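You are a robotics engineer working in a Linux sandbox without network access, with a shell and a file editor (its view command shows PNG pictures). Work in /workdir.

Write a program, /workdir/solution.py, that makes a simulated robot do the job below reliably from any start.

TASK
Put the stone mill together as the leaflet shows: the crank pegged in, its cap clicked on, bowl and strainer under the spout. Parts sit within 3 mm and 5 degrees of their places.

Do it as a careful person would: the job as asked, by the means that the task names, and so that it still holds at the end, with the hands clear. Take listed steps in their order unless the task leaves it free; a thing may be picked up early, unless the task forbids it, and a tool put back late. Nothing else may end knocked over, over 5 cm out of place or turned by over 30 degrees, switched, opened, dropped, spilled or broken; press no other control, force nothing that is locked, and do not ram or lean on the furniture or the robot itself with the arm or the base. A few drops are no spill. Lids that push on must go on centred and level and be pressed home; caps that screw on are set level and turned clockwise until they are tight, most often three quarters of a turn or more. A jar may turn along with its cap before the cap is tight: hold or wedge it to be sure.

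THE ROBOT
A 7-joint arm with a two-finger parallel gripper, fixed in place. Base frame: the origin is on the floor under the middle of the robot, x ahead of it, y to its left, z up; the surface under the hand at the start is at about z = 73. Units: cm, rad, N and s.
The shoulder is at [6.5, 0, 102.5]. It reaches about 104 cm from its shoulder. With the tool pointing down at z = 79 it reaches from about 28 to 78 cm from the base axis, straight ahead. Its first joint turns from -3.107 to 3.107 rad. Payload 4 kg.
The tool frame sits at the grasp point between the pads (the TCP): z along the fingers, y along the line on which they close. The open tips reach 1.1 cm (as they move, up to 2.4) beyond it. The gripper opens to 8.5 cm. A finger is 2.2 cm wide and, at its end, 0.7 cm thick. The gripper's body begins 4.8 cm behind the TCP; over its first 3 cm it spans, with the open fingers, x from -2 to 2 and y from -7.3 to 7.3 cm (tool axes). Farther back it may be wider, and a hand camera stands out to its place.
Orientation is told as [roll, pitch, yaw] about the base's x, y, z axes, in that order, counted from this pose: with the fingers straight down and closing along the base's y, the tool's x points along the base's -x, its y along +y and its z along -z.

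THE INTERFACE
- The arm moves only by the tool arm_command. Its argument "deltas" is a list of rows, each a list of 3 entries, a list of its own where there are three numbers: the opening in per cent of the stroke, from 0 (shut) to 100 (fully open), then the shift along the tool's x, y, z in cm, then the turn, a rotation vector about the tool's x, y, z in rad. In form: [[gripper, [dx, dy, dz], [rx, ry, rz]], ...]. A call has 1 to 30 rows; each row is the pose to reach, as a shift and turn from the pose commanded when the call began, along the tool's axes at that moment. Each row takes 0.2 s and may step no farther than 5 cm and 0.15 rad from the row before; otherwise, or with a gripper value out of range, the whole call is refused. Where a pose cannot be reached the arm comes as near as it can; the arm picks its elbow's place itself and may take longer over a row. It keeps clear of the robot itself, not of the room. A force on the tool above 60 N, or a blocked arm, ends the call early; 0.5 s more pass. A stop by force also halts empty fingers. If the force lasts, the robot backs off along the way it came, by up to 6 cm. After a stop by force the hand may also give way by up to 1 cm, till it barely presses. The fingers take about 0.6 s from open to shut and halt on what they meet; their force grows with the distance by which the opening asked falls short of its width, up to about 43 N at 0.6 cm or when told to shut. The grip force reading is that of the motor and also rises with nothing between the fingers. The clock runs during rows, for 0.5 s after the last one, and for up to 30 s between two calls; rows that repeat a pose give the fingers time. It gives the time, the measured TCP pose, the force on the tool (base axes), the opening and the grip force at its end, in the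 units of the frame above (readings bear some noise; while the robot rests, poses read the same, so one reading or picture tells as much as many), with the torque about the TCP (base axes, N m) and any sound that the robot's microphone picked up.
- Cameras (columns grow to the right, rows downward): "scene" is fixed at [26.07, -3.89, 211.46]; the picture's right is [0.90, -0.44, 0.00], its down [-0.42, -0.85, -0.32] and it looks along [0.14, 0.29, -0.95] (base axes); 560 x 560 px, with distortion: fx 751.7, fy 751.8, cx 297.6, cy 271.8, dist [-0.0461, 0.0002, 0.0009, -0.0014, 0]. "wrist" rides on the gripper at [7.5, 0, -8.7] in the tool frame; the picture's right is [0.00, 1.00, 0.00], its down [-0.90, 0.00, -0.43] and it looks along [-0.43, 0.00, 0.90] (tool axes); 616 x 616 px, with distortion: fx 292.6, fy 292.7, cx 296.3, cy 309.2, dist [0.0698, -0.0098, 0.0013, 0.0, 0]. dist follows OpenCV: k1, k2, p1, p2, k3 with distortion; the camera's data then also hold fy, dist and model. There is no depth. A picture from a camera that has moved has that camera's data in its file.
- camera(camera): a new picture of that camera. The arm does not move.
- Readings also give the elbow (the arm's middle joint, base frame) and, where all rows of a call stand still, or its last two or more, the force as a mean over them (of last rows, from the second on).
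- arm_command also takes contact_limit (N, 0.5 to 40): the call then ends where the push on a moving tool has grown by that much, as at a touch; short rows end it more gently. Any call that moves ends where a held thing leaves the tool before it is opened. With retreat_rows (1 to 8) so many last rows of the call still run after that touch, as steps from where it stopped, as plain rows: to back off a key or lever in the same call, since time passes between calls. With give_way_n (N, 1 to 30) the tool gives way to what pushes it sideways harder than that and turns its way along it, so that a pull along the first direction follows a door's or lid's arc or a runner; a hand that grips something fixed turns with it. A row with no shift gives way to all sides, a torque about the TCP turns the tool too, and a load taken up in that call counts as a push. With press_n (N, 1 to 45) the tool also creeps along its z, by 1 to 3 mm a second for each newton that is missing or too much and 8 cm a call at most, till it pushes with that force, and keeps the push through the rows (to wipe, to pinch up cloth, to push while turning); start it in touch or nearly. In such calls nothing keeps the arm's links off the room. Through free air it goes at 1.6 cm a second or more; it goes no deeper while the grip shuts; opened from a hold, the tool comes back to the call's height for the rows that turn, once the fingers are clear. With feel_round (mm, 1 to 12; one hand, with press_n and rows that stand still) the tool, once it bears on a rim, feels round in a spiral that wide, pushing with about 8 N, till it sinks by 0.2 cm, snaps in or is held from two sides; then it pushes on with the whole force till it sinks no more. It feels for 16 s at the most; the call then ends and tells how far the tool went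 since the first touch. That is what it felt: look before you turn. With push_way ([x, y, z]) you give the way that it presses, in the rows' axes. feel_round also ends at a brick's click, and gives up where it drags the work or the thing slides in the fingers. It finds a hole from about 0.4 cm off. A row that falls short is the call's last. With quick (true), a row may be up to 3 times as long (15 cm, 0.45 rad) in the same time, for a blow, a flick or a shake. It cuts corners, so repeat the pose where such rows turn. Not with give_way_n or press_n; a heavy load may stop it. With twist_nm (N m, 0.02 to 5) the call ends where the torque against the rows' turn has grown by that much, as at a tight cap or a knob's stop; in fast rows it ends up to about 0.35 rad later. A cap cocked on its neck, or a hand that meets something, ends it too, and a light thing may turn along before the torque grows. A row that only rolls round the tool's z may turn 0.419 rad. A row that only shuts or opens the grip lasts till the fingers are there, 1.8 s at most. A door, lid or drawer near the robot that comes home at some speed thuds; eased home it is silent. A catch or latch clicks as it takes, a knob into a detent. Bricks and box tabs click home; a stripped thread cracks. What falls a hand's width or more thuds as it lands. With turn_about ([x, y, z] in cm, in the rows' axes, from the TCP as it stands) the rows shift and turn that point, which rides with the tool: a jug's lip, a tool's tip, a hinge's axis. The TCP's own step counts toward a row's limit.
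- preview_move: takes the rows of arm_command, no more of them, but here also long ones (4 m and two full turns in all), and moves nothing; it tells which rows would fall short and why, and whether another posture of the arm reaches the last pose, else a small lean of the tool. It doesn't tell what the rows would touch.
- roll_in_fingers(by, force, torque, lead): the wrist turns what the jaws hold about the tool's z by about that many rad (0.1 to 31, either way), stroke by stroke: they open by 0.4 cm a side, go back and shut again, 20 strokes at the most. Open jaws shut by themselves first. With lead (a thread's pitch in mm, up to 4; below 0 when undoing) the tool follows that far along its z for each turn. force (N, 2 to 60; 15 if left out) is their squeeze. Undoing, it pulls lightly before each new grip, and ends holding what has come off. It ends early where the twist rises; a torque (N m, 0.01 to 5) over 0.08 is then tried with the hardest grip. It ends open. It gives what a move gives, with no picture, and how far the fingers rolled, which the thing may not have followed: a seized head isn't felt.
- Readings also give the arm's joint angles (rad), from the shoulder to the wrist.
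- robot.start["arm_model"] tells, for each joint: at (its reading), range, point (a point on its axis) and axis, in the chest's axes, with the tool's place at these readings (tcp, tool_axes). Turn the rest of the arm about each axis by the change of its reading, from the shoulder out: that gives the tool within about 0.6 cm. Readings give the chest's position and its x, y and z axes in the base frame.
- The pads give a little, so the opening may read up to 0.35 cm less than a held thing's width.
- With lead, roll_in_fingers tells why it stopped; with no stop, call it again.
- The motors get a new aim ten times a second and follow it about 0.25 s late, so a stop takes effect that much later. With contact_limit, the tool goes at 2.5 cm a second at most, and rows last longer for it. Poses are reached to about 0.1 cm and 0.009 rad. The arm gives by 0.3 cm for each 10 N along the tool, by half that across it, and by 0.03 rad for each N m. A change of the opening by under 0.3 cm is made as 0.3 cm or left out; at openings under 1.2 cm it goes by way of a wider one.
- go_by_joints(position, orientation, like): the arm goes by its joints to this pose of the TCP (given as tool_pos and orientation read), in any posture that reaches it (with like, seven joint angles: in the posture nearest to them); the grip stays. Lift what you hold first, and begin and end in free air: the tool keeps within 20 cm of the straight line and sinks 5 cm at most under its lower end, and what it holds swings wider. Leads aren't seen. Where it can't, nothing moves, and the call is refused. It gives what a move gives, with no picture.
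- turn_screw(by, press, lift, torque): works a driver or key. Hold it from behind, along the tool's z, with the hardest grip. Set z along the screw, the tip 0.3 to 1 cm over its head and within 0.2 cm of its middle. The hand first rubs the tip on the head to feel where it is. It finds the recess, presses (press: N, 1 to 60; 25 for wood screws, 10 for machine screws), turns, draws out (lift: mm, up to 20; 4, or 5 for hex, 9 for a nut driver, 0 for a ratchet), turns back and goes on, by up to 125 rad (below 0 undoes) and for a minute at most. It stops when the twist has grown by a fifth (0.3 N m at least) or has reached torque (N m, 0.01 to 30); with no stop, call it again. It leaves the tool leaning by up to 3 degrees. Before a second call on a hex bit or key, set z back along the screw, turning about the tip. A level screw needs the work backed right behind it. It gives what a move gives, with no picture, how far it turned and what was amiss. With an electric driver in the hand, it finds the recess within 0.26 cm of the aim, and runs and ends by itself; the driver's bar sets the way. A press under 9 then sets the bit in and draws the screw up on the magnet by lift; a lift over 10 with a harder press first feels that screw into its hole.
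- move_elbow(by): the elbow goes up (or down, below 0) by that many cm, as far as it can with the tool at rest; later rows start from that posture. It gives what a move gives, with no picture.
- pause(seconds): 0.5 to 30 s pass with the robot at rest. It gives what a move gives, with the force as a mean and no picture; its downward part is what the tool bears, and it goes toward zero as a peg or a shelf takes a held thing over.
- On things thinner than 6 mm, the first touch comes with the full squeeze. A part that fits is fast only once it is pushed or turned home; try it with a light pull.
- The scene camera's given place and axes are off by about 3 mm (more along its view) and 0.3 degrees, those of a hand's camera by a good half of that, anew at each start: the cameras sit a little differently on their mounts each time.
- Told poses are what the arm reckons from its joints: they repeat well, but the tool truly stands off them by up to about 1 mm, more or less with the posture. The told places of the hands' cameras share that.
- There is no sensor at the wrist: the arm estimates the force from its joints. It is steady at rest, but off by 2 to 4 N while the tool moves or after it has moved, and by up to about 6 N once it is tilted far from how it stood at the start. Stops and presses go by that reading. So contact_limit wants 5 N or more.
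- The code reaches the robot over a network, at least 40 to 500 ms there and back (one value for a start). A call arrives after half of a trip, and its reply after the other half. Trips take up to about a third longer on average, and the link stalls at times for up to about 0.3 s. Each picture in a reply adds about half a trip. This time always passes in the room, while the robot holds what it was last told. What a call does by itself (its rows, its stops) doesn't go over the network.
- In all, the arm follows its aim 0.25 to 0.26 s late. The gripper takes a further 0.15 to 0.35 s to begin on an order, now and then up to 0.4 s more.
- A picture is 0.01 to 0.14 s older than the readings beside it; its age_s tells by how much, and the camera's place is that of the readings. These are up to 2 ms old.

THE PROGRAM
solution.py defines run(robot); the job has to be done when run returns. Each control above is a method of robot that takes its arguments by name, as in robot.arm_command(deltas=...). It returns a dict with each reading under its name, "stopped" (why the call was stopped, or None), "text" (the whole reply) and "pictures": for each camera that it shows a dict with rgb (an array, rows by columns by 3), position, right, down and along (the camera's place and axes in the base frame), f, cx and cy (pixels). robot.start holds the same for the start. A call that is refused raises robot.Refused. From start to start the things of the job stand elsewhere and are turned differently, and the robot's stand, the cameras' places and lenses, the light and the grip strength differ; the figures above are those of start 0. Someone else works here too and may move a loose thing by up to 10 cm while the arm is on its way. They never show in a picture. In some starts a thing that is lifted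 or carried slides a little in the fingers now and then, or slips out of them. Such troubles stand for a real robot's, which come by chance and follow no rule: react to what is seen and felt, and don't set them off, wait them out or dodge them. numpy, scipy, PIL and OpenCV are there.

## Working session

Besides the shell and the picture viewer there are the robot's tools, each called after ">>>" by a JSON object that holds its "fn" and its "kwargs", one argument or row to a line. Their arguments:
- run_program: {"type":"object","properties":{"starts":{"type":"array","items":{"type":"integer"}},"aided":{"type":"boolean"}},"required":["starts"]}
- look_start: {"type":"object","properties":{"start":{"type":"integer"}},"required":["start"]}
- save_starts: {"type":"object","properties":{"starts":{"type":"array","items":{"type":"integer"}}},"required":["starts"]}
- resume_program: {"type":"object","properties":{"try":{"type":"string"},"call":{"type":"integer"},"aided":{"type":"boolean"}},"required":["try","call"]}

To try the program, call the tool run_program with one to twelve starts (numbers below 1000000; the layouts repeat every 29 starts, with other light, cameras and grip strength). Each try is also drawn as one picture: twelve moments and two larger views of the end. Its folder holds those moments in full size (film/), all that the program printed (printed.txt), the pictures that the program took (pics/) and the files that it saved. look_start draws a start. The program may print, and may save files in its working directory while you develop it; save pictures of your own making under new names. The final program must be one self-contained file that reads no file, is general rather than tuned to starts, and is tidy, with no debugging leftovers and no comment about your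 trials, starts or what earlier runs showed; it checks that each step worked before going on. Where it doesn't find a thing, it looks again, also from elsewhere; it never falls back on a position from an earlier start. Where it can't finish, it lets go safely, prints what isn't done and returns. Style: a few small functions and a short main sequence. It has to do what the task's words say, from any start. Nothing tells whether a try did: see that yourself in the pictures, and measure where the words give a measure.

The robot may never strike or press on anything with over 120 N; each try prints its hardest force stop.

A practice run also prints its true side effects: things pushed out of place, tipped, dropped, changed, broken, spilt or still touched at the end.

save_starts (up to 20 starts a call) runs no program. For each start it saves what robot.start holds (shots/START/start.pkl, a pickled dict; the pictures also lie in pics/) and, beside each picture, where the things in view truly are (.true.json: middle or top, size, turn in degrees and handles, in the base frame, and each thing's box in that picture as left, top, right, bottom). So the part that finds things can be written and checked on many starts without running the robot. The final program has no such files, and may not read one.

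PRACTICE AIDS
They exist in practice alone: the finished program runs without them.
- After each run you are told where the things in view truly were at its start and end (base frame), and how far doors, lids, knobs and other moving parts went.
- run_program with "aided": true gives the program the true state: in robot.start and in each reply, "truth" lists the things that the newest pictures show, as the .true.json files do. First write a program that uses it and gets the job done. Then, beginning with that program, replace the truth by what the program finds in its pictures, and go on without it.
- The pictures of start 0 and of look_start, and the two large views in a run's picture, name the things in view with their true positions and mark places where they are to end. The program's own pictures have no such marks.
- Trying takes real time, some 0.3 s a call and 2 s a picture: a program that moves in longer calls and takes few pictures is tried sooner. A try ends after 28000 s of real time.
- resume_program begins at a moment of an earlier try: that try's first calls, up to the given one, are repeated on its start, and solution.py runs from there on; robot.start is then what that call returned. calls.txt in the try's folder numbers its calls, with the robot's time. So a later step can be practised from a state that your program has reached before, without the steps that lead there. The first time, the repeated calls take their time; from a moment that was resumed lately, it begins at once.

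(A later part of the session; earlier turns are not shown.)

```bash
cd /workdir; cat src/b_things.py
```

```text
# ---------------------------------------------------------------- the things

Shape = namedtuple("Shape", "solids marks mouth", defaults=[(), None])

# Each thing stands on z = 0 of its frame. Marks are the rims of holes and steps; those inside show through the mouth.
SHAPES = {
    "bed": Shape([slab("wood", -9.5, 20.5, 8.8, 0, 2, 1, 0.15),
                  lathe("grey", (8.05, 7.8), (8.35, 8.1), (8.35, 11), (7.95, 11.4)),
                  lathe("grey", (4.98, 11), (4.98, 11.8)),
                  slab("grey", 7, 11.6, 1.73, 9, 11.4, 0.3, 0.2)],
                 [ring(4.98, 11.8), ring(1.05, 11.8), ring(2.5, 2, 14.7),
                  slab(None, -9.45, 20.45, 8.75, 1.95, 1.95, 1, 0).points]),
    "block": Shape([slab("wood", -9, 9, 2.5, 0, 2.4, 0.4), pit(1.2, 2.4, 6.4)], [ring(0.45, 2.4, -2.8)]),
    "bush": Shape([lathe("bronze", (0.9, 0), (1, 0.1), (1, 2.1), (0.9, 2.2))],
                  [ring(0.6, 0), ring(0.6, 2.2)]),
    "pin": Shape([lathe("steel", (0.4, 0), (0.5, 0.1), (0.5, 4.3), (0.4, 4.4)),
                  lathe("grey", (0.4, -0.01), (0.4, 0)), lathe("grey", (0.4, 4.4), (0.4, 4.41))]),
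    "stone": Shape([lathe("grey", (4.85, 0), (5, 0.15), (5, 5.2), (4.8, 5.4)),
                    pit(1.2, 5.4, 2.7), pit(0.44, 5.4, -3.55), pit(1.2, 0, 2.7), pit(1.1, 0)],
                   [np.array([[-4.9, y, z] for y in (-1.03, 1.03) for z in (2.2, 4.25)])]),
    "crank": Shape([slab("pale", -4.4, 1.77, 1.3, 0, 1.95, 0.25), slab("pale", 1.4, 4.4, 0.97, 0, 1.95)],
                   [ring(0.72, 1.95, -3), ring(0.5, 1.95, 3.17)]),
    "peg": Shape([lathe("red", (0.3, 0), (0.38, 0.08), (0.38, 3.08)),
                  lathe("red", (0.79, 3.08), (0.79, 4.1), (0.62, 4.28))]),
    "spindle": Shape([lathe("pale", (0.5, 0), (0.6, 0.1), (0.6, 1.8)),
                      lathe("pale", (1, 1.8), (1, 2.25)),
                      lathe("pale", (0.6, 2.25), (0.6, 8), (0.5, 8.1))]),
    "grip": Shape([lathe("red", (1.12, 0), (1.3, 0.18), (1.3, 4.82), (1.12, 5))],
                  [ring(0.79, 0), ring(0.79, 5)]),
    "cap": Shape([lathe("pale", (1.09, 0), (1.09, 1.28), (0.88, 1.5)), pit(0.63, 0)]),
    "hopper": Shape([lathe("pale", (1.08, 0), (1.08, 1.2)),
                     lathe("pale", (1.48, 1.2), (2.69, 3.6), (2.69, 4.6))], [ring(2.4, 4.6)]),
    "bowl": Shape([lathe("blue", (2.3, 0), (3.95, 2.2), (4.35, 4.2))],
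                  [ring(4.03, 4.2), ring(2.02, 0.95)], pit(3.9, 4.2)),
    "strainer": Shape([lathe("steel", (1.8, 0), (3.5, 2), (3.5, 2.1)),
                       lathe("steel", (4.56, 2.05), (4.56, 2.19)),
                       slab("pale", 4.35, 7.55, 0.8, 2.07, 2.95)], [ring(3.6, 2.19)]),
}
ROUND = ("bush", "pin", "peg", "spindle", "grip", "cap", "hopper", "bowl")
DISHES = ("bowl", "strainer")
REVERSIBLE = ("bush", "pin", "grip", "crank")

# The ways a thing can rest on a flat top, as turns in degrees about its x and y.
RESTS = {"stone": [(0, 0), (180, 0)], "crank": [(0, 0), (90, 0), (0, -90)],
         "bush": [(0, 0), (0, 90)], "pin": [(0, 0), (0, 90)], "grip": [(0, 0), (0, 90)],
         "peg": [(0, 0), (0, 82), (0, 180)], "spindle": [(0, 0), (0, 94)],
         "cap": [(0, 0), (0, 90), (0, 180)], "hopper": [(0, 0), (0, 25), (0, 66), (0, 88), (0, 180)],
         "bowl": [(0, 0), (0, 180)], "strainer": [(0, 0), (0, 20), (0, 173)]}

# The things in the order in which they are best found, and the block's holes for some of them.
THINGS = ("bed", "block", "strainer", "stone", "bowl", "crank", "hopper",
          "spindle", "grip", "bush", "cap", "peg", "pin")
HOMES = {"pin": Pose([-7, 0, 0.4]), "spindle": Pose([1.4, 0, 0.6]), "hopper": Pose([6.4, 0, 1.2])}

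# How the crank hangs in its socket once it is let go.
SAG = Pose(UP * -0.08).turned(-0.02 * Y, np.array([1.77, 0, 1]))

Part = namedtuple("Part", "name parent place depth width tips waist way", defaults=[None, -UP])

# In the leaflet's order. place: in the parent's frame. depth: how far the part goes in, along way.
# width: between the fingers. tips: how high over the part's foot they end. waist: where to hold it to turn it over.
PARTS = [
    Part("bush", "bed", Pose([0, 0, 10.4]), 1.4, 2.0, 1.55, 1.25),
    Part("pin", "bush", Pose(), 2.2, 1.0, 2.6, 2.4),
    Part("stone", "bed", Pose([0, 0, 11.8]), 3.0, 7.2, 3.2),
    Part("crank", "stone", Pose([-6.72, 0, 2.27]) * SAG, 2.7, 2.6, 0.35, 0.97, X),
    Part("peg", "stone", Pose([-3.55, 0, 2.5]), 2.9, 1.58, 3.25, 3.6),
    Part("spindle", "crank", Pose([-3, 0, 0.1]), 1.85, 1.2, 4.4, 4.6),
    Part("grip", "spindle", Pose([0, 0, 2.28]), 5.85, 2.6, 2.4, 2.5),
    Part("cap", "spindle", Pose([0, 0, 7.35]), 0.8, 2.18, 0.35, 1.0),
    Part("hopper", "stone", Pose([2.7, 0, 4.2]), 1.2, 5.38, 2.9, 4.1),
    Part("bowl", "bed", Pose([14.7, 0, 1.55]), 0.5, 0.4, 2.4),
    Part("strainer", "bowl", Pose([0, 0, 2.2]), 2.1, 1.6, 1.3),
]
PART = {part.name: part for part in PARTS}

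# Parts that could leave their places again, each with the later part that hides or locks it.
UNSECURED = {"strainer": None, "bowl": "strainer", "hopper": None, "grip": "cap", "spindle": "grip",
             "peg": None, "crank": "peg", "pin": "stone", "bush": "pin"}

# The stone is held with one finger in its feed hole. The other is across the stone, or here on the near rim.
STONE_BY_RIM = PART["stone"]._replace(width=1.8, tips=3.6)


@lru_cache(None)
def corners(name):
    return np.vstack([solid.points for solid in SHAPES[name].solids])


def middle(name):
    return (corners(name).max(0) + corners(name).min(0)) / 2


def coloured(name, pose):
    """The solids of a thing whose colours can be relied on. The pin mirrors things, and gleams only on top."""
    solids = SHAPES[name].solids
    return solids if name != "pin" else solids[1:] if abs(pose.R[2, 2]) > 0.7 else solids[:1]


@lru_cache(None)
def resting_poses(name):
    """The thing in each way that it can rest on z = 0, with its middle over the origin."""
    poses = [Pose(R=spin(np.radians([*rest, 0]))) for rest in RESTS.get(name, [(0, 0)])]
    return [pose + -np.r_[pose(middle(name))[:2], pose(corners(name))[:, 2].min()] for pose in poses]


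def directions(name, rest, count):
    """The turns about the vertical that make a difference to a thing that rests so."""
    return around(1 if name in ROUND and abs(rest.R[2, 2]) > 0.999 else count)


def equivalents(name, pose, flips=False):
    """The poses in which a thing fills the same space as in this one."""
    poses = [pose, pose * Pose().turned(np.pi * X, middle(name))][:1 + (flips and name in REVERSIBLE)]
    if name not in ROUND:
        return poses
    return [each * upright([0, 0, 0], np.arctan2(each.R[2, 1], each.R[2, 0]) + yaw)
            for each in poses for yaw in around(24)]


def turned_like(name, pose, model):
    """The pose that fills the same space as this one and is turned most like the model."""
    pose = min(equivalents(name, pose, flips=True), key=lambda each: (model.inv() * each).tilt)
    return pose * upright([0, 0, 0], (pose.inv() * model).yaw) if name in ROUND else pose


def tip_reach(width):
    """How far the finger tips stand beyond the TCP at this opening."""
    return 2.4 - 1.3 * (width / 8.5) ** 2


@lru_cache(None)
def gripper(width):
    """Solids in the tool frame: the two pads, the linkage, the body and the camera."""
    tip = tip_reach(width)
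    face = np.vstack([ring(0.49, 0, x, tip - 0.49, 16)[:, :2] for x in (-0.61, 0.61)]
                     + [[[-1.1, tip - 3.75], [1.1, tip - 3.75]]])
    pads = [Solid([[x, side * (width / 2 + y), z] for x, z in face for y in (0, 0.66)])
            for side in (-1, 1)]
    knuckle = [(0.5, 1.9), (0.85, 1.9), (3.1, 4.9), (3.1, 5.6), (0.5, 5.6)]
    links = [Solid([[x, side * (width / 2 + y), tip - back] for x in (-1.35, 1.35)
                    for y, back in knuckle]) for side in (-1, 1)]
    links += [Solid([[x, side * y, z] for x in (-2, 2) for y, z in
                     ((width / 2 + 0.3, tip - 4), (width / 2 + 3.1, tip - 5), (6.3, -7), (0.6, -7))])
              for side in (-1, 1)]
    return pads + links + [slab(None, -2, 2, 4, -8, -4.8),
                           lathe(None, (4.4, -36), (4.4, -8.5)),
                           slab(None, 4, 10.2, 2, -14, -8.3), slab(None, 4, 8.2, 4.8, -18, -14.5)]


@lru_cache(None)
def gripper_points(width):
    """Points all over the gripper: those of the pads, of the linkage and body, and of the wrist and camera."""
    solids = gripper(width)
    return [np.vstack([np.vstack([spread(solid.points, 12), solid.filling(spacing)]) for solid in group])
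            for group, spacing in ((solids[:2], 0.8), (solids[2:7], 1.3), (solids[7:], 2.0))]
```

```bash
cd /workdir; cat src/e_bench.py; ls runs | wc -l; ls runs | tail -50; ls shots | head -50
```

```text
# ---------------------------------------------------------------- what stands where

CELL, CORNER, CELLS = 0.25, np.array([-50.0, -80.0]), 720
MARGINS = (0.25, 0.75, 2.0)
LEDGE_HEIGHT, LEDGE_WIDTH = TABLE + 33, 8.0


def map_at(grid, points):
    cells = ((points[..., :2] - CORNER) / CELL).astype(int).clip(0, CELLS - 1)
    return grid[cells[..., 0], cells[..., 1]]


class Relief:
    """A height map of things, and copies in which they are widened by each of the MARGINS."""

    def __init__(self, ground, solids):
        self.heights = ground.copy()
        for solid, pose in solids:
            cells = ((pose(solid.points)[:, :2] - CORNER) / CELL).astype(int).clip(0, CELLS - 1)
            (i0, j0), (i1, j1) = cells.min(0), cells.max(0) + 1
            feet = np.dstack([*((np.mgrid[i0:i1, j0:j1] + 0.5) * CELL + CORNER[:, None, None]),
                              np.zeros((i1 - i0, j1 - j0))])
            enter, leave = solid.stretch(pose.inv()(feet), pose.R[2])
            patch = self.heights[i0:i1, j0:j1]
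            np.maximum(patch, np.where(enter < leave, leave, TABLE), out=patch)
        self.widened = [cv2.dilate(self.heights, cv2.getStructuringElement(
            cv2.MORPH_ELLIPSE, (int(2 * margin / CELL) + 1,) * 2)) for margin in MARGINS]

    def sunk(self, points, margin):
        """How deep the deepest of these points is in the widened things."""
        return (map_at(self.widened[MARGINS.index(margin)], points) - points[..., 2]).max(-1)

    def gaps(self, level):
        """A map of the distance to the nearest thing that rises over this level; it is below 0 within one."""
        free = self.heights < level
        return (ndimage.distance_transform_edt(free) - ndimage.distance_transform_edt(~free)) * CELL


class Bench:
    """The table and the poses of the things, as last seen.

    site: the bed's pose, as seen from several sides. lost: the things that have to be found again.
    alarms: how often each was missed in passing. decoys: the poses in which each seemed to be but was not.
    """

    def __init__(self):
        self.poses, self.mounted, self.lost = {}, {"bed"}, set()
        self.alarms, self.decoys = Counter(), defaultdict(list)
        self.site, self.table, self.half_length, self.azimuth = Pose(), Pose(), np.inf, 0.0
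        self.ground = np.full((CELLS, CELLS), TABLE, np.float32)

    def solids(self, without=None):
        return [(solid, pose) for name, pose in self.poses.items() if name != without
                for solid in SHAPES[name].solids]

    def relief(self, without=None, floor=TABLE):
        return Relief(self.ground.clip(floor), self.solids(without))

    def inboard(self, points):
        """How far points are from the table's ends, where walls and ledges may be."""
        return self.half_length - abs(self.table.inv()(points)[..., 1])

    def depth(self, points):
        """How far points are from the table's front edge and ends."""
        return np.minimum(self.inboard(points), self.table.inv()(points)[..., 0])

    def fouls_wall(self, points):
        return (self.inboard(points) < np.where(points[..., 2] > LEDGE_HEIGHT, LEDGE_WIDTH, 1.5)).any()

    def misled(self, name, pose):
        """How often a thing was looked for in vain near this pose."""
        return sum(np.linalg.norm(pose(middle(name)) - decoy(middle(name))) < 2 for decoy in self.decoys[name])

    def to_do(self):
        return [part for part in PARTS if part.name not in self.mounted]

    def place_of(self, part):
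        """Where a part belongs. The stone makes up for the crank's play; the strainer points the way the bed does."""
        place = self.poses[part.parent] * part.place
        if part.name == "stone" and "spindle" in self.mounted:
            x, y, _ = self.poses["stone"].inv()(self.poses["spindle"].p)
            return place * upright([0, 0, 0], -y / x)
        return upright(place.p, self.poses["bed"].yaw) if part.name == "strainer" else place

    def move(self, name, pose):
        """Notes a thing's new pose; what is mounted on it or stuck in it goes along."""
        riders = [part.name for part in PARTS if part.parent == name and part.name in self.mounted]
        if name == "block":
            riders = [rider for rider, home in HOMES.items()
                      if np.linalg.norm(self.poses[rider].p - self.poses[name](home.p)) < 1]
        for rider in riders:
            self.move(rider, pose * self.poses[name].inv() * self.poses[rider])
        self.poses[name] = Pose(pose.p, spin(turn_of(pose.R)))


def table_grid(spacing, centre=SHOULDER, radius=105):
    steps = np.arange(-radius, radius, spacing)
    offsets = np.stack(np.meshgrid(steps, steps), -1).reshape(-1, 2)
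    offsets = offsets[np.linalg.norm(offsets, axis=1) < radius]
    return np.c_[centre[:2] + offsets, np.full(len(offsets), TABLE)]


def find_table(views):
    """A frame in the middle of the table's front edge, x pointing across it, and half the length seen."""
    grid, green = table_grid(0.7), False
    for view in views:
        chance, shown = lookup(cv2.erode(view.chances["table"], np.ones((5, 5))), view.project(grid))
        green = green | (shown & (chance > 0.7))
    points = grid[green]
    points = points[KDTree(points).query_ball_point(points, 3, return_length=True) > 20]
    yaw = max(around(720), key=lambda a: ((points - SHOULDER) @ heading(a)).min())
    local = upright([0, 0, 0], -yaw)(points)
    low, high = local.min(0), local.max(0)
    return upright([0, 0, 0], yaw) * Pose([low[0], (low[1] + high[1]) / 2, TABLE]), (high[1] - low[1]) / 2


def map_clutter(bench, views):
    """A height map of whatever else hides the table. It is taken to rise steeply from its near side."""
    cells = np.mgrid[0:160, -200:200].transpose(1, 2, 0) / 2
    points = bench.table(np.dstack([cells, np.zeros(cells.shape[:2])]))
    free = hidden = card = False
    for view in views:
        known = np.zeros(view.rgb.shape[:2], np.uint8)
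        for solid, pose in bench.solids() + view.blinds:
            cv2.fillConvexPoly(known, cv2.convexHull(view.project(pose(solid.points)).astype(np.int32)), 1)
        pixels, known = view.project(points), cv2.dilate(known, np.ones((9, 9)))
        flat, shown = lookup(view.chances["table"] + view.chances["card"], pixels)
        free |= shown & (flat > 0.7)
        card |= shown & (lookup(view.chances["card"], pixels)[0] > 0.5)
        hidden |= shown & (lookup(known, pixels)[0] == 0)
    hidden = ndimage.binary_opening(hidden & ~ndimage.binary_opening(free, iterations=2), iterations=3)
    heights = np.zeros(hidden.shape, np.float32)
    for row in range(1, len(heights)):
        heights[row] = hidden[row] * (ndimage.maximum_filter1d(heights[row - 1], 3) + 1).clip(2, 28)
    cells = np.mgrid[0:CELLS, 0:CELLS].transpose(1, 2, 0) * CELL + CORNER
    index = (bench.table.inv()(np.dstack([cells, np.zeros((CELLS, CELLS))]))[..., :2] * 2 + [0, 200]).T
    return TABLE + ndimage.map_coordinates(np.maximum(heights, np.float32(0.1) * card), index, order=0).T


# ---------------------------------------------------------------- finding things

ABSENT, FOUND, FAIR, LIKELY, CERTAIN = 0.15, 0.3, 0.45, 0.6, 0.85
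SAMPLES = 24

Match = namedtuple("Match", "pose score")


@lru_cache(None)
def insides(solid):
    """Points all through a solid, clear of its surface."""
    shrink = max(0.7, 1 - 2 / solid.radius)
    return solid.middle + shrink * (spread(solid.filling(solid.radius / 7), 2 * SAMPLES) - solid.middle)


@lru_cache(None)
def probes(name, rest):
    """For each colour of a resting thing: points that show it from above, and points just beside those."""
    solids, found = coloured(name, rest), []
    sky = rest.inv()(UP * 1e4)
    for colour in dict.fromkeys(solid.colour for solid in solids):
        inner, outer = [], []
        for solid in (s for s in solids if s.colour == colour):
            rim, normals = contour(solid.points, rest(solid.points)[:, :2] * 20)
            outer.append(rim + normals @ rest.R[:2] * (0.5 + 0.05 * solid.radius))
            inner.append(insides(solid))
        inner, outer = np.vstack(inner), np.vstack(outer)
        for solid in solids:
            if solid.colour == colour:
                outer = outer[~solid.hides(sky, outer - 30 * rest.R[2], 0.3)]
            else:
                inner = inner[~solid.hides(sky, inner, 0.0)]
        if len(inner):
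            found.append((colour, rest(spread(inner, SAMPLES)), rest(spread(outer, SAMPLES))))
    return found


def unclaimed(view, colour, others):
    """Where the view shows this material outside of the things already known. On stone, steel shows by its gleam."""
    chance = view.chances[colour].copy()
    if colour == "steel":
        chance = np.maximum(unclaimed(view, "grey", others), view.chances["gleam"])
    for solid, pose in others:
        if solid.colour == colour or (solid.colour, colour) == ("steel", "grey"):
            pixels = view.project(pose(solid.points)).astype(np.int32)
            cv2.fillConvexPoly(chance, cv2.convexHull(pixels), 0)
    return chance


def share(view, chance, points):
    """The mean chance over each row of points; less if few of them are in the picture."""
    values, shown = lookup(chance, view.project(points))
    return (values * shown).sum(-1) / np.maximum(shown.sum(-1), 0.6 * shown.shape[-1])


def guesses(views, name, rest, spots, others):
    """The poses in which a thing's colours agree best with the pictures, each with the views that show it best."""
    size = np.ptp(corners(name), axis=0).max()
    turns = [upright([0, 0, 0], yaw) for yaw in directions(name, rest, 36 if size > 12.5 else 16)]
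    maps = [{colour: unclaimed(view, colour, others) for colour, _, _ in probes(name, rest)} for view in views]
    turned = [(colour, np.array([turn(inner) for turn in turns]), np.array([turn(outer) for turn in turns]))
              for colour, inner, outer in probes(name, rest)]

    def contrast(which, spots, count):
        return np.array([sum(share(view, chance[colour], spots[:, None] + inner[which, :count])
                             - share(view, chance[colour], spots[:, None] + outer[which, :count])
                             for colour, inner, outer in turned) for view, chance in zip(views, maps)])

    def agreed(scores):
        return np.sort(scores, 0)[-2:].mean(0)

    hearts = spots[:, None] + rest(middle(name)) + ring(size / 12, 0, count=5)
    spots = spots[agreed([share(view, sum(chance.values()), hearts) for view, chance in zip(views, maps)]) > 0.2]
    which, spots = np.repeat(np.arange(len(turns)), len(spots)), np.tile(spots, (len(turns), 1))
    for count, keep in ((6, 3000), (SAMPLES, 200)):
        scores = contrast(which, spots, count)
        best = np.argsort(-agreed(scores))[:keep]
        which, spots, scores = which[best], spots[best], scores[:, best]
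    kept = []
    for index, spot, score in zip(which, spots, scores.T):
        pose = turns[index] * rest + spot
        if len(kept) < 4 and all(apart(name, pose, other) > 1 + size / 8 for other, _ in kept):
            kept.append((pose, [views[v] for v in np.argsort(-score)[:3]]))
    return kept


def apart(name, a, b):
    """How far two poses of a thing differ at its ends."""
    ends = corners(name)[::7] * (UP if name in ROUND else 1)
    return np.linalg.norm(a(ends) - b(ends), axis=1).max()


def colour_match(views, name, pose, others):
    """How well a thing's colours fill its outline and end there, from 0 to 1."""
    shape, within, beyond = SHAPES[name], {}, []
    known = others + [(solid, pose) for solid in shape.solids]
    for view in views:
        points, normals, colours = outline(view, shape, pose, others)
        chances = {**view.chances, "steel": unclaimed(view, "steel", others)} if name == "pin" else view.chances
        grazing = abs(unit(view.eye.p - pose.p) @ pose.R[:, 2]) < 0.5
        solids = [solid for solid in coloured(name, pose) if not (grazing and solid.colour == "dark")]
        for solid in solids:
            inner = pose(insides(solid))
            inner = inner[view.sees(inner, others + [(s, pose) for s in shape.solids if s.colour != solid.colour])]
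            within.setdefault(solid, []).extend(lookup(chances[solid.colour], view.project(inner))[0])
        for colour in set(colours) & {solid.colour for solid in solids}:
            pixels, outward = view.project(pose(points))[colours == colour], normals[colours == colour]
            within.setdefault("rim", []).extend(lookup(chances[colour], pixels - 2 * outward)[0])
            beyond.extend(lookup(unclaimed(view, colour, known), pixels + 3 * outward)[0])
    shares = [np.log(np.mean(values) + 0.02) for values in within.values() if len(values) > 8]
    return float(np.clip(1.3 * np.exp(np.mean(shares)) - np.mean(beyond), 0, 1)) if shares and beyond else 0.0


def loose_slack(name, pose, shift, lift, tilt, yaw):
    """Slack for a thing that rests somewhere: it may be off, tilted or turned about its middle."""
    arm = pose.p - pose(middle(name))
    return ([np.r_[move, 0, 0, 0] for move in (shift * X, shift * Y, lift * UP)]
            + [np.r_[np.cross(turn, arm), turn] for turn in (tilt * X, tilt * Y, yaw * UP)])


def judge(views, name, pose, others, slack, reaches=(8, 5, 3, 2, 2)):
    """Fits a thing near this pose. Returns the pose and how well edges and colour agree, from 0 to 1."""
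    pose, support = fit(views, SHAPES[name], pose, slack, others, reaches)
    return Match(pose, support * colour_match(views, name, pose, others))


def best_of(matches):
    return max(matches, key=lambda match: match.score, default=Match(None, 0.0))


def first_or_best(matches, enough):
    """The first match if it is good enough, which spares working out the others."""
    first = next(matches)
    return first if first.score > enough else best_of([first, *matches])


def lookalikes(name, pose):
    """The pose, and another that is easily taken for it."""
    if name == "crank":
        return [pose, pose * Pose().turned(np.pi * UP, middle(name))]
    if name == "cap" and abs(pose.R[2, 2]) > 0.9:
        return [pose, pose * Pose().turned(np.pi * X, middle(name))]
    if name == "hopper" and 0.05 < pose.tilt < 0.6:
        return [pose, pose.turned(np.cross(pose.R[:, 2], UP), pose(4.3 * UP))]
    return [pose]


def in_sight(view, name, pose, others):
    """The share of a thing that the view shows."""
    return view.sees(pose(np.vstack([insides(solid) for solid in SHAPES[name].solids])), others).mean()


def refit(bench, views, name, pose, shift):
    """Fits a loose thing that is within about this shift of the pose. Little of it in sight counts against it."""
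    others, reaches = bench.solids(without=name), (4 + 6 * shift, 3 + 3 * shift, 4, 2, 2)
    tilt = 0.06 if name == "hopper" else 0.1 / np.ptp(corners(name), axis=0).max()
    matches = [judge(views, name, each, others, loose_slack(name, each, shift, 0.12, tilt, 0.15), reaches)
               for each in lookalikes(name, pose)]
    # A cap with its hole up also fits when taken as upright, so a sight of the hole weighs more.
    hole_up = [name == "cap" and match.pose.tilt > 3 for match in matches]
    pose, score = matches[np.argmax([match.score * (1 + 0.6 * up) for match, up in zip(matches, hole_up)])]
    return Match(pose, score * min(1, 2.5 * max(in_sight(view, name, pose, others) for view in views)))


def detect(bench, views, name, near=SHOULDER, radius=90, standing=False):
    """The likeliest pose of a loose thing in these views, standing or in any way that it can rest."""
    size, best = np.ptp(corners(name), axis=0), Match(None, 0.0)
    if name in HOMES and "block" in bench.poses:
        best = refit(bench, views, name, bench.poses["block"] * HOMES[name], 0.1)
    if name == "bed" and name in bench.poses:
        best = refit(bench, views, name, bench.poses[name], 0.3)
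    if best.score > FAIR:
        return best
    spacing = np.clip(np.sort(size)[1] / 6, 0.3, 2)
    spots = table_grid(spacing, near, radius)
    spots = spots[(bench.depth(spots) > 0) & (map_at(cv2.dilate(bench.ground, np.ones((17, 17))), spots) < TABLE + 5)]
    spots[:, 2] = map_at(bench.relief(without=name).heights, spots) if size.max() < 9 else TABLE
    for rest in resting_poses(name)[:1 if standing else None]:
        if best.score > LIKELY:
            spots = spots[np.linalg.norm(spots - best.pose.p, axis=1) < size.max()]
        matches = [refit(bench, shown, name, pose, spacing)
                   for pose, shown in guesses(views, name, rest, spots, bench.solids(without=name))]
        found = best_of(match._replace(score=match.score * 0.7 ** bench.misled(name, match.pose)) for match in matches)
        best = found if found.score > best.score + 0.03 else best
        if best.score > CERTAIN:
            break
    return best


def detect_all(bench, views, least):
    """Notes the things that match this well and returns the others' names. Each one found helps with the rest."""
    for name in 2 * THINGS:
        if name not in bench.poses and (name not in HOMES or "block" in bench.poses):
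            match = detect(bench, views, name, standing=least > FOUND)
            if match.score > least:
                bench.poses[name] = match.pose
    return [name for name in THINGS if name not in bench.poses]


def take_stock(bench, views, but=None):
    """Notes as lost the loose things that these views should show close by in their old places, and do not."""
    for name in set(THINGS) - (bench.mounted - {"bed"}) - {but}:
        pose, others = bench.poses[name], bench.solids(without=name)
        shown = [view for view in views if np.linalg.norm((view.eye.p - pose.p)[:2]) < 30
                 and in_sight(view, name, pose, others) > (0.3 if name == "bed" else 0.7)]
        slack = loose_slack(name, pose, 0.4, 0.12, 0.02, 0.1)
        if shown and bench.alarms[name] < 2 and fit(shown, SHAPES[name], pose, slack, others)[1] < 0.5:
            bench.lost.add(name)
            bench.alarms[name] += 1


163
038_start93
038_start94
039_start100
039_start101
039_start102
039_start103
039_start104
039_start105
039_start106
039_start107
039_start108
039_start109
039_start110
039_start111
040_start84
040_start91
041_start112
041_start113
041_start114
041_start115
041_start116
041_start117
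041_start118
041_start119
041_start120
041_start121
041_start122
041_start123
042_start112
042_start115
042_start117
042_start123
042_start124
042_start125
042_start126
042_start127
043_start117
044_start128
044_start129
044_start130
044_start131
044_start132
044_start133
044_start134
044_start135
044_start136
044_start137
044_start138
044_start139
resume.py
0
1
10
11
12
13
14
15
16
17
18
19
2
20
21
22
23
24
25
26
27
28
3
4
40
42
43
44
45
46
47
48
49
5
50
51
52
53
54
55
56
57
59
6
60
61
7
8
9
```

```bash
cd /workdir; cat src/d_arm.py
```

```text
# ---------------------------------------------------------------- the arm

SHOULDER = np.array([6.0, 0.0, 102.5])
UPPER_ARM, FOREARM, HAND = 42.08, 31.43, 31.0
LONGEST_SPAN = 72.9
TOOL_AT_ZERO = np.diag([-1.0, 1, -1])
OPEN = 8.5
MAST_AZIMUTH = 1.15  # Farther left than this, an upright upper arm would meet the head of the robot's mast.


class Trouble(Exception):
    """A step did not go as it should."""


class Failure(Exception):
    """The job cannot be finished."""


def span_to(tool):
    return np.linalg.norm(tool(-HAND * UP) - SHOULDER)


def posture(tool):
    """Joint angles that reach this pose with the elbow up, or None."""
    wrist, span = tool(-HAND * UP) - SHOULDER, span_to(tool)
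    if not 26 < span < LONGEST_SPAN:
        return None
    base = np.arctan2(wrist[1], wrist[0])
    elbow = np.arccos((span ** 2 - UPPER_ARM ** 2 - FOREARM ** 2) / (2 * UPPER_ARM * FOREARM))
    lift = np.arccos(wrist[2] / span) - np.arctan2(FOREARM * np.sin(elbow), UPPER_ARM + FOREARM * np.cos(elbow))
    R = (spin(UP * base) @ spin(Y * (lift + elbow))).T @ tool.R
    roll, bend, twist = np.arctan2(R[1, 2], R[0, 2]), np.arccos(R[2, 2]), np.arctan2(R[2, 1], R[2, 0])
    if bend > 1.95 or abs(roll) > 2.0 or abs(twist) > 2.85 or base > MAST_AZIMUTH + 0.05 and -0.05 < lift < 0.42:
        return None
    return [base, lift, 0.0, elbow, -roll, bend, twist]


def within_reach(tool):
    """The same TCP, with the wrist leaned toward the shoulder as far as that needs."""
    across = unit(np.cross(tool.p - SHOULDER, UP))
    for _ in range(200):
        if span_to(tool) < LONGEST_SPAN:
            break
        tool = tool.turned(across * 0.004, tool.p)
    return tool


def to_polar(tool):
    """Radius, azimuth, height, lean (two numbers) and twist of the tool about the arm's base."""
    x, y, _ = tool.p - SHOULDER
    azimuth = np.arctan2(y, x)
    R = spin(-UP * azimuth) @ tool.R
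    lean = unit(np.cross(-UP, R[:, 2])) * np.arccos(np.clip(-R[2, 2], -1, 1))
    return np.array([np.hypot(x, y), azimuth, tool.p[2], lean[0], lean[1], Pose(R=spin(-lean) @ R).yaw])


def from_polar(radius, azimuth, z, lean_x, lean_y, twist):
    R = spin(UP * azimuth) @ spin([lean_x, lean_y, 0]) @ hand([0, 0, 0], twist).R
    return Pose(SHOULDER * X + radius * heading(azimuth) + UP * z, R)


def between(start, goal, stride):
    """Poses on the straight way from start to goal, the goal included."""
    step = np.r_[goal.p - start.p, turn_of(goal.R @ start.R.T)]
    count = int(max(np.linalg.norm(step[:3]) / stride, np.linalg.norm(step[3:]) / 0.11)) + 1
    return [start.nudged(step * k / count) for k in range(1, count + 1)]


def eye_of(picture):
    axes = np.array([picture["right"], picture["down"], picture["along"]]).T
    return Pose(picture["position"], spin(turn_of(axes)))


class Arm:
    """Moves the tool to poses in the base frame.

    held: the pose of the part in the fingers, if there is one. clicked: whether something was heard to snap home.
    """

    def __init__(self, robot):
        self.robot, self.opening, self.held, self.clicked = robot, OPEN, None, False
        self.note(robot.start)
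        self.mount = self.told_mount = self.pose.inv() * eye_of(robot.start["pictures"]["wrist"])

    def listen(self, reply):
        self.clicked |= bool(re.search("heard.*(snap|click)", reply["text"]))

    def note(self, reply):
        self.pose = Pose(reply["tool_pos"], Rotation.from_euler("xyz", reply["orientation"]).as_matrix() @ TOOL_AT_ZERO)
        self.width, self.reply = reply["grip_width"], reply
        self.listen(reply)
        if self.held and self.slipped():
            raise Trouble("it slipped out of the fingers")

    def slipped(self):
        return "left the tool" in str(self.reply["stopped"]) or self.width < 0.1

    def send(self, poses, **options):
        rows = [[float(self.opening / OPEN * 100), step.p.tolist(), turn_of(step.R).tolist()]
                for step in (self.pose.inv() * pose for pose in poses)]
        self.note(self.robot.arm_command(deltas=rows, **options))

    def follow(self, poses, **options):
        """Runs through the poses and tells whether the arm got to the last one."""
        while poses:
            rows = between(self.pose, poses[0], 4.5) + poses[1:]
            rows, poses = rows[:29], rows[29:]
            self.send(rows + rows[-1:], **options)
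            if self.reply["stopped"] or np.linalg.norm(self.pose.p - rows[-1].p) > 1.5:
                return False
        return True

    def line(self, goal, stride=2.0, **options):
        return self.follow(between(self.pose, goal, stride), **options)

    def press(self, way, force, poses=()):
        poses = [self.pose, *poses]
        self.send(poses + poses[-1:] * 7, press_n=force, push_way=(way @ self.pose.R).tolist())

    def twisted(self):
        """Whether the wrist has flipped over, which leaves its joints little room."""
        roll, bend = self.reply["joint angles"][4:6]
        return bend < 0 or abs(roll) > 2.3

    def raise_elbow(self):
        """Brings the elbow back up if it has drifted aside, as it does while the hand swings or turns."""
        if abs(wrap(self.reply["joint angles"][2])) > 0.42:
            with suppress(self.robot.Refused):
                self.note(self.robot.move_elbow(by=20))

    def swing(self, goal):
        """Goes to a pose in free air by the joints, with the elbow up."""
        angles = Rotation.from_matrix(goal.R @ TOOL_AT_ZERO).as_euler("xyz")
        self.note(self.robot.go_by_joints(position=goal.p.tolist(), orientation=angles.tolist(),
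                                          like=[float(a) for a in posture(goal)]))

    def grip(self, opening):
        self.opening = min(opening, OPEN)
        if opening:
            self.held = None
        self.send([self.pose] * 2)

    def picture(self):
        """A picture of the wrist camera. Its axes tell how the tool is turned more finely than the readings do."""
        reply = self.robot.camera(camera="wrist")
        self.listen(reply)
        picture = reply["pictures"]["wrist"]
        self.pose = Pose(self.pose.p, eye_of(picture).R @ self.told_mount.R.T)
        return picture

    def look(self):
        return View(self.picture(), self.pose, self.mount, self.width)
```

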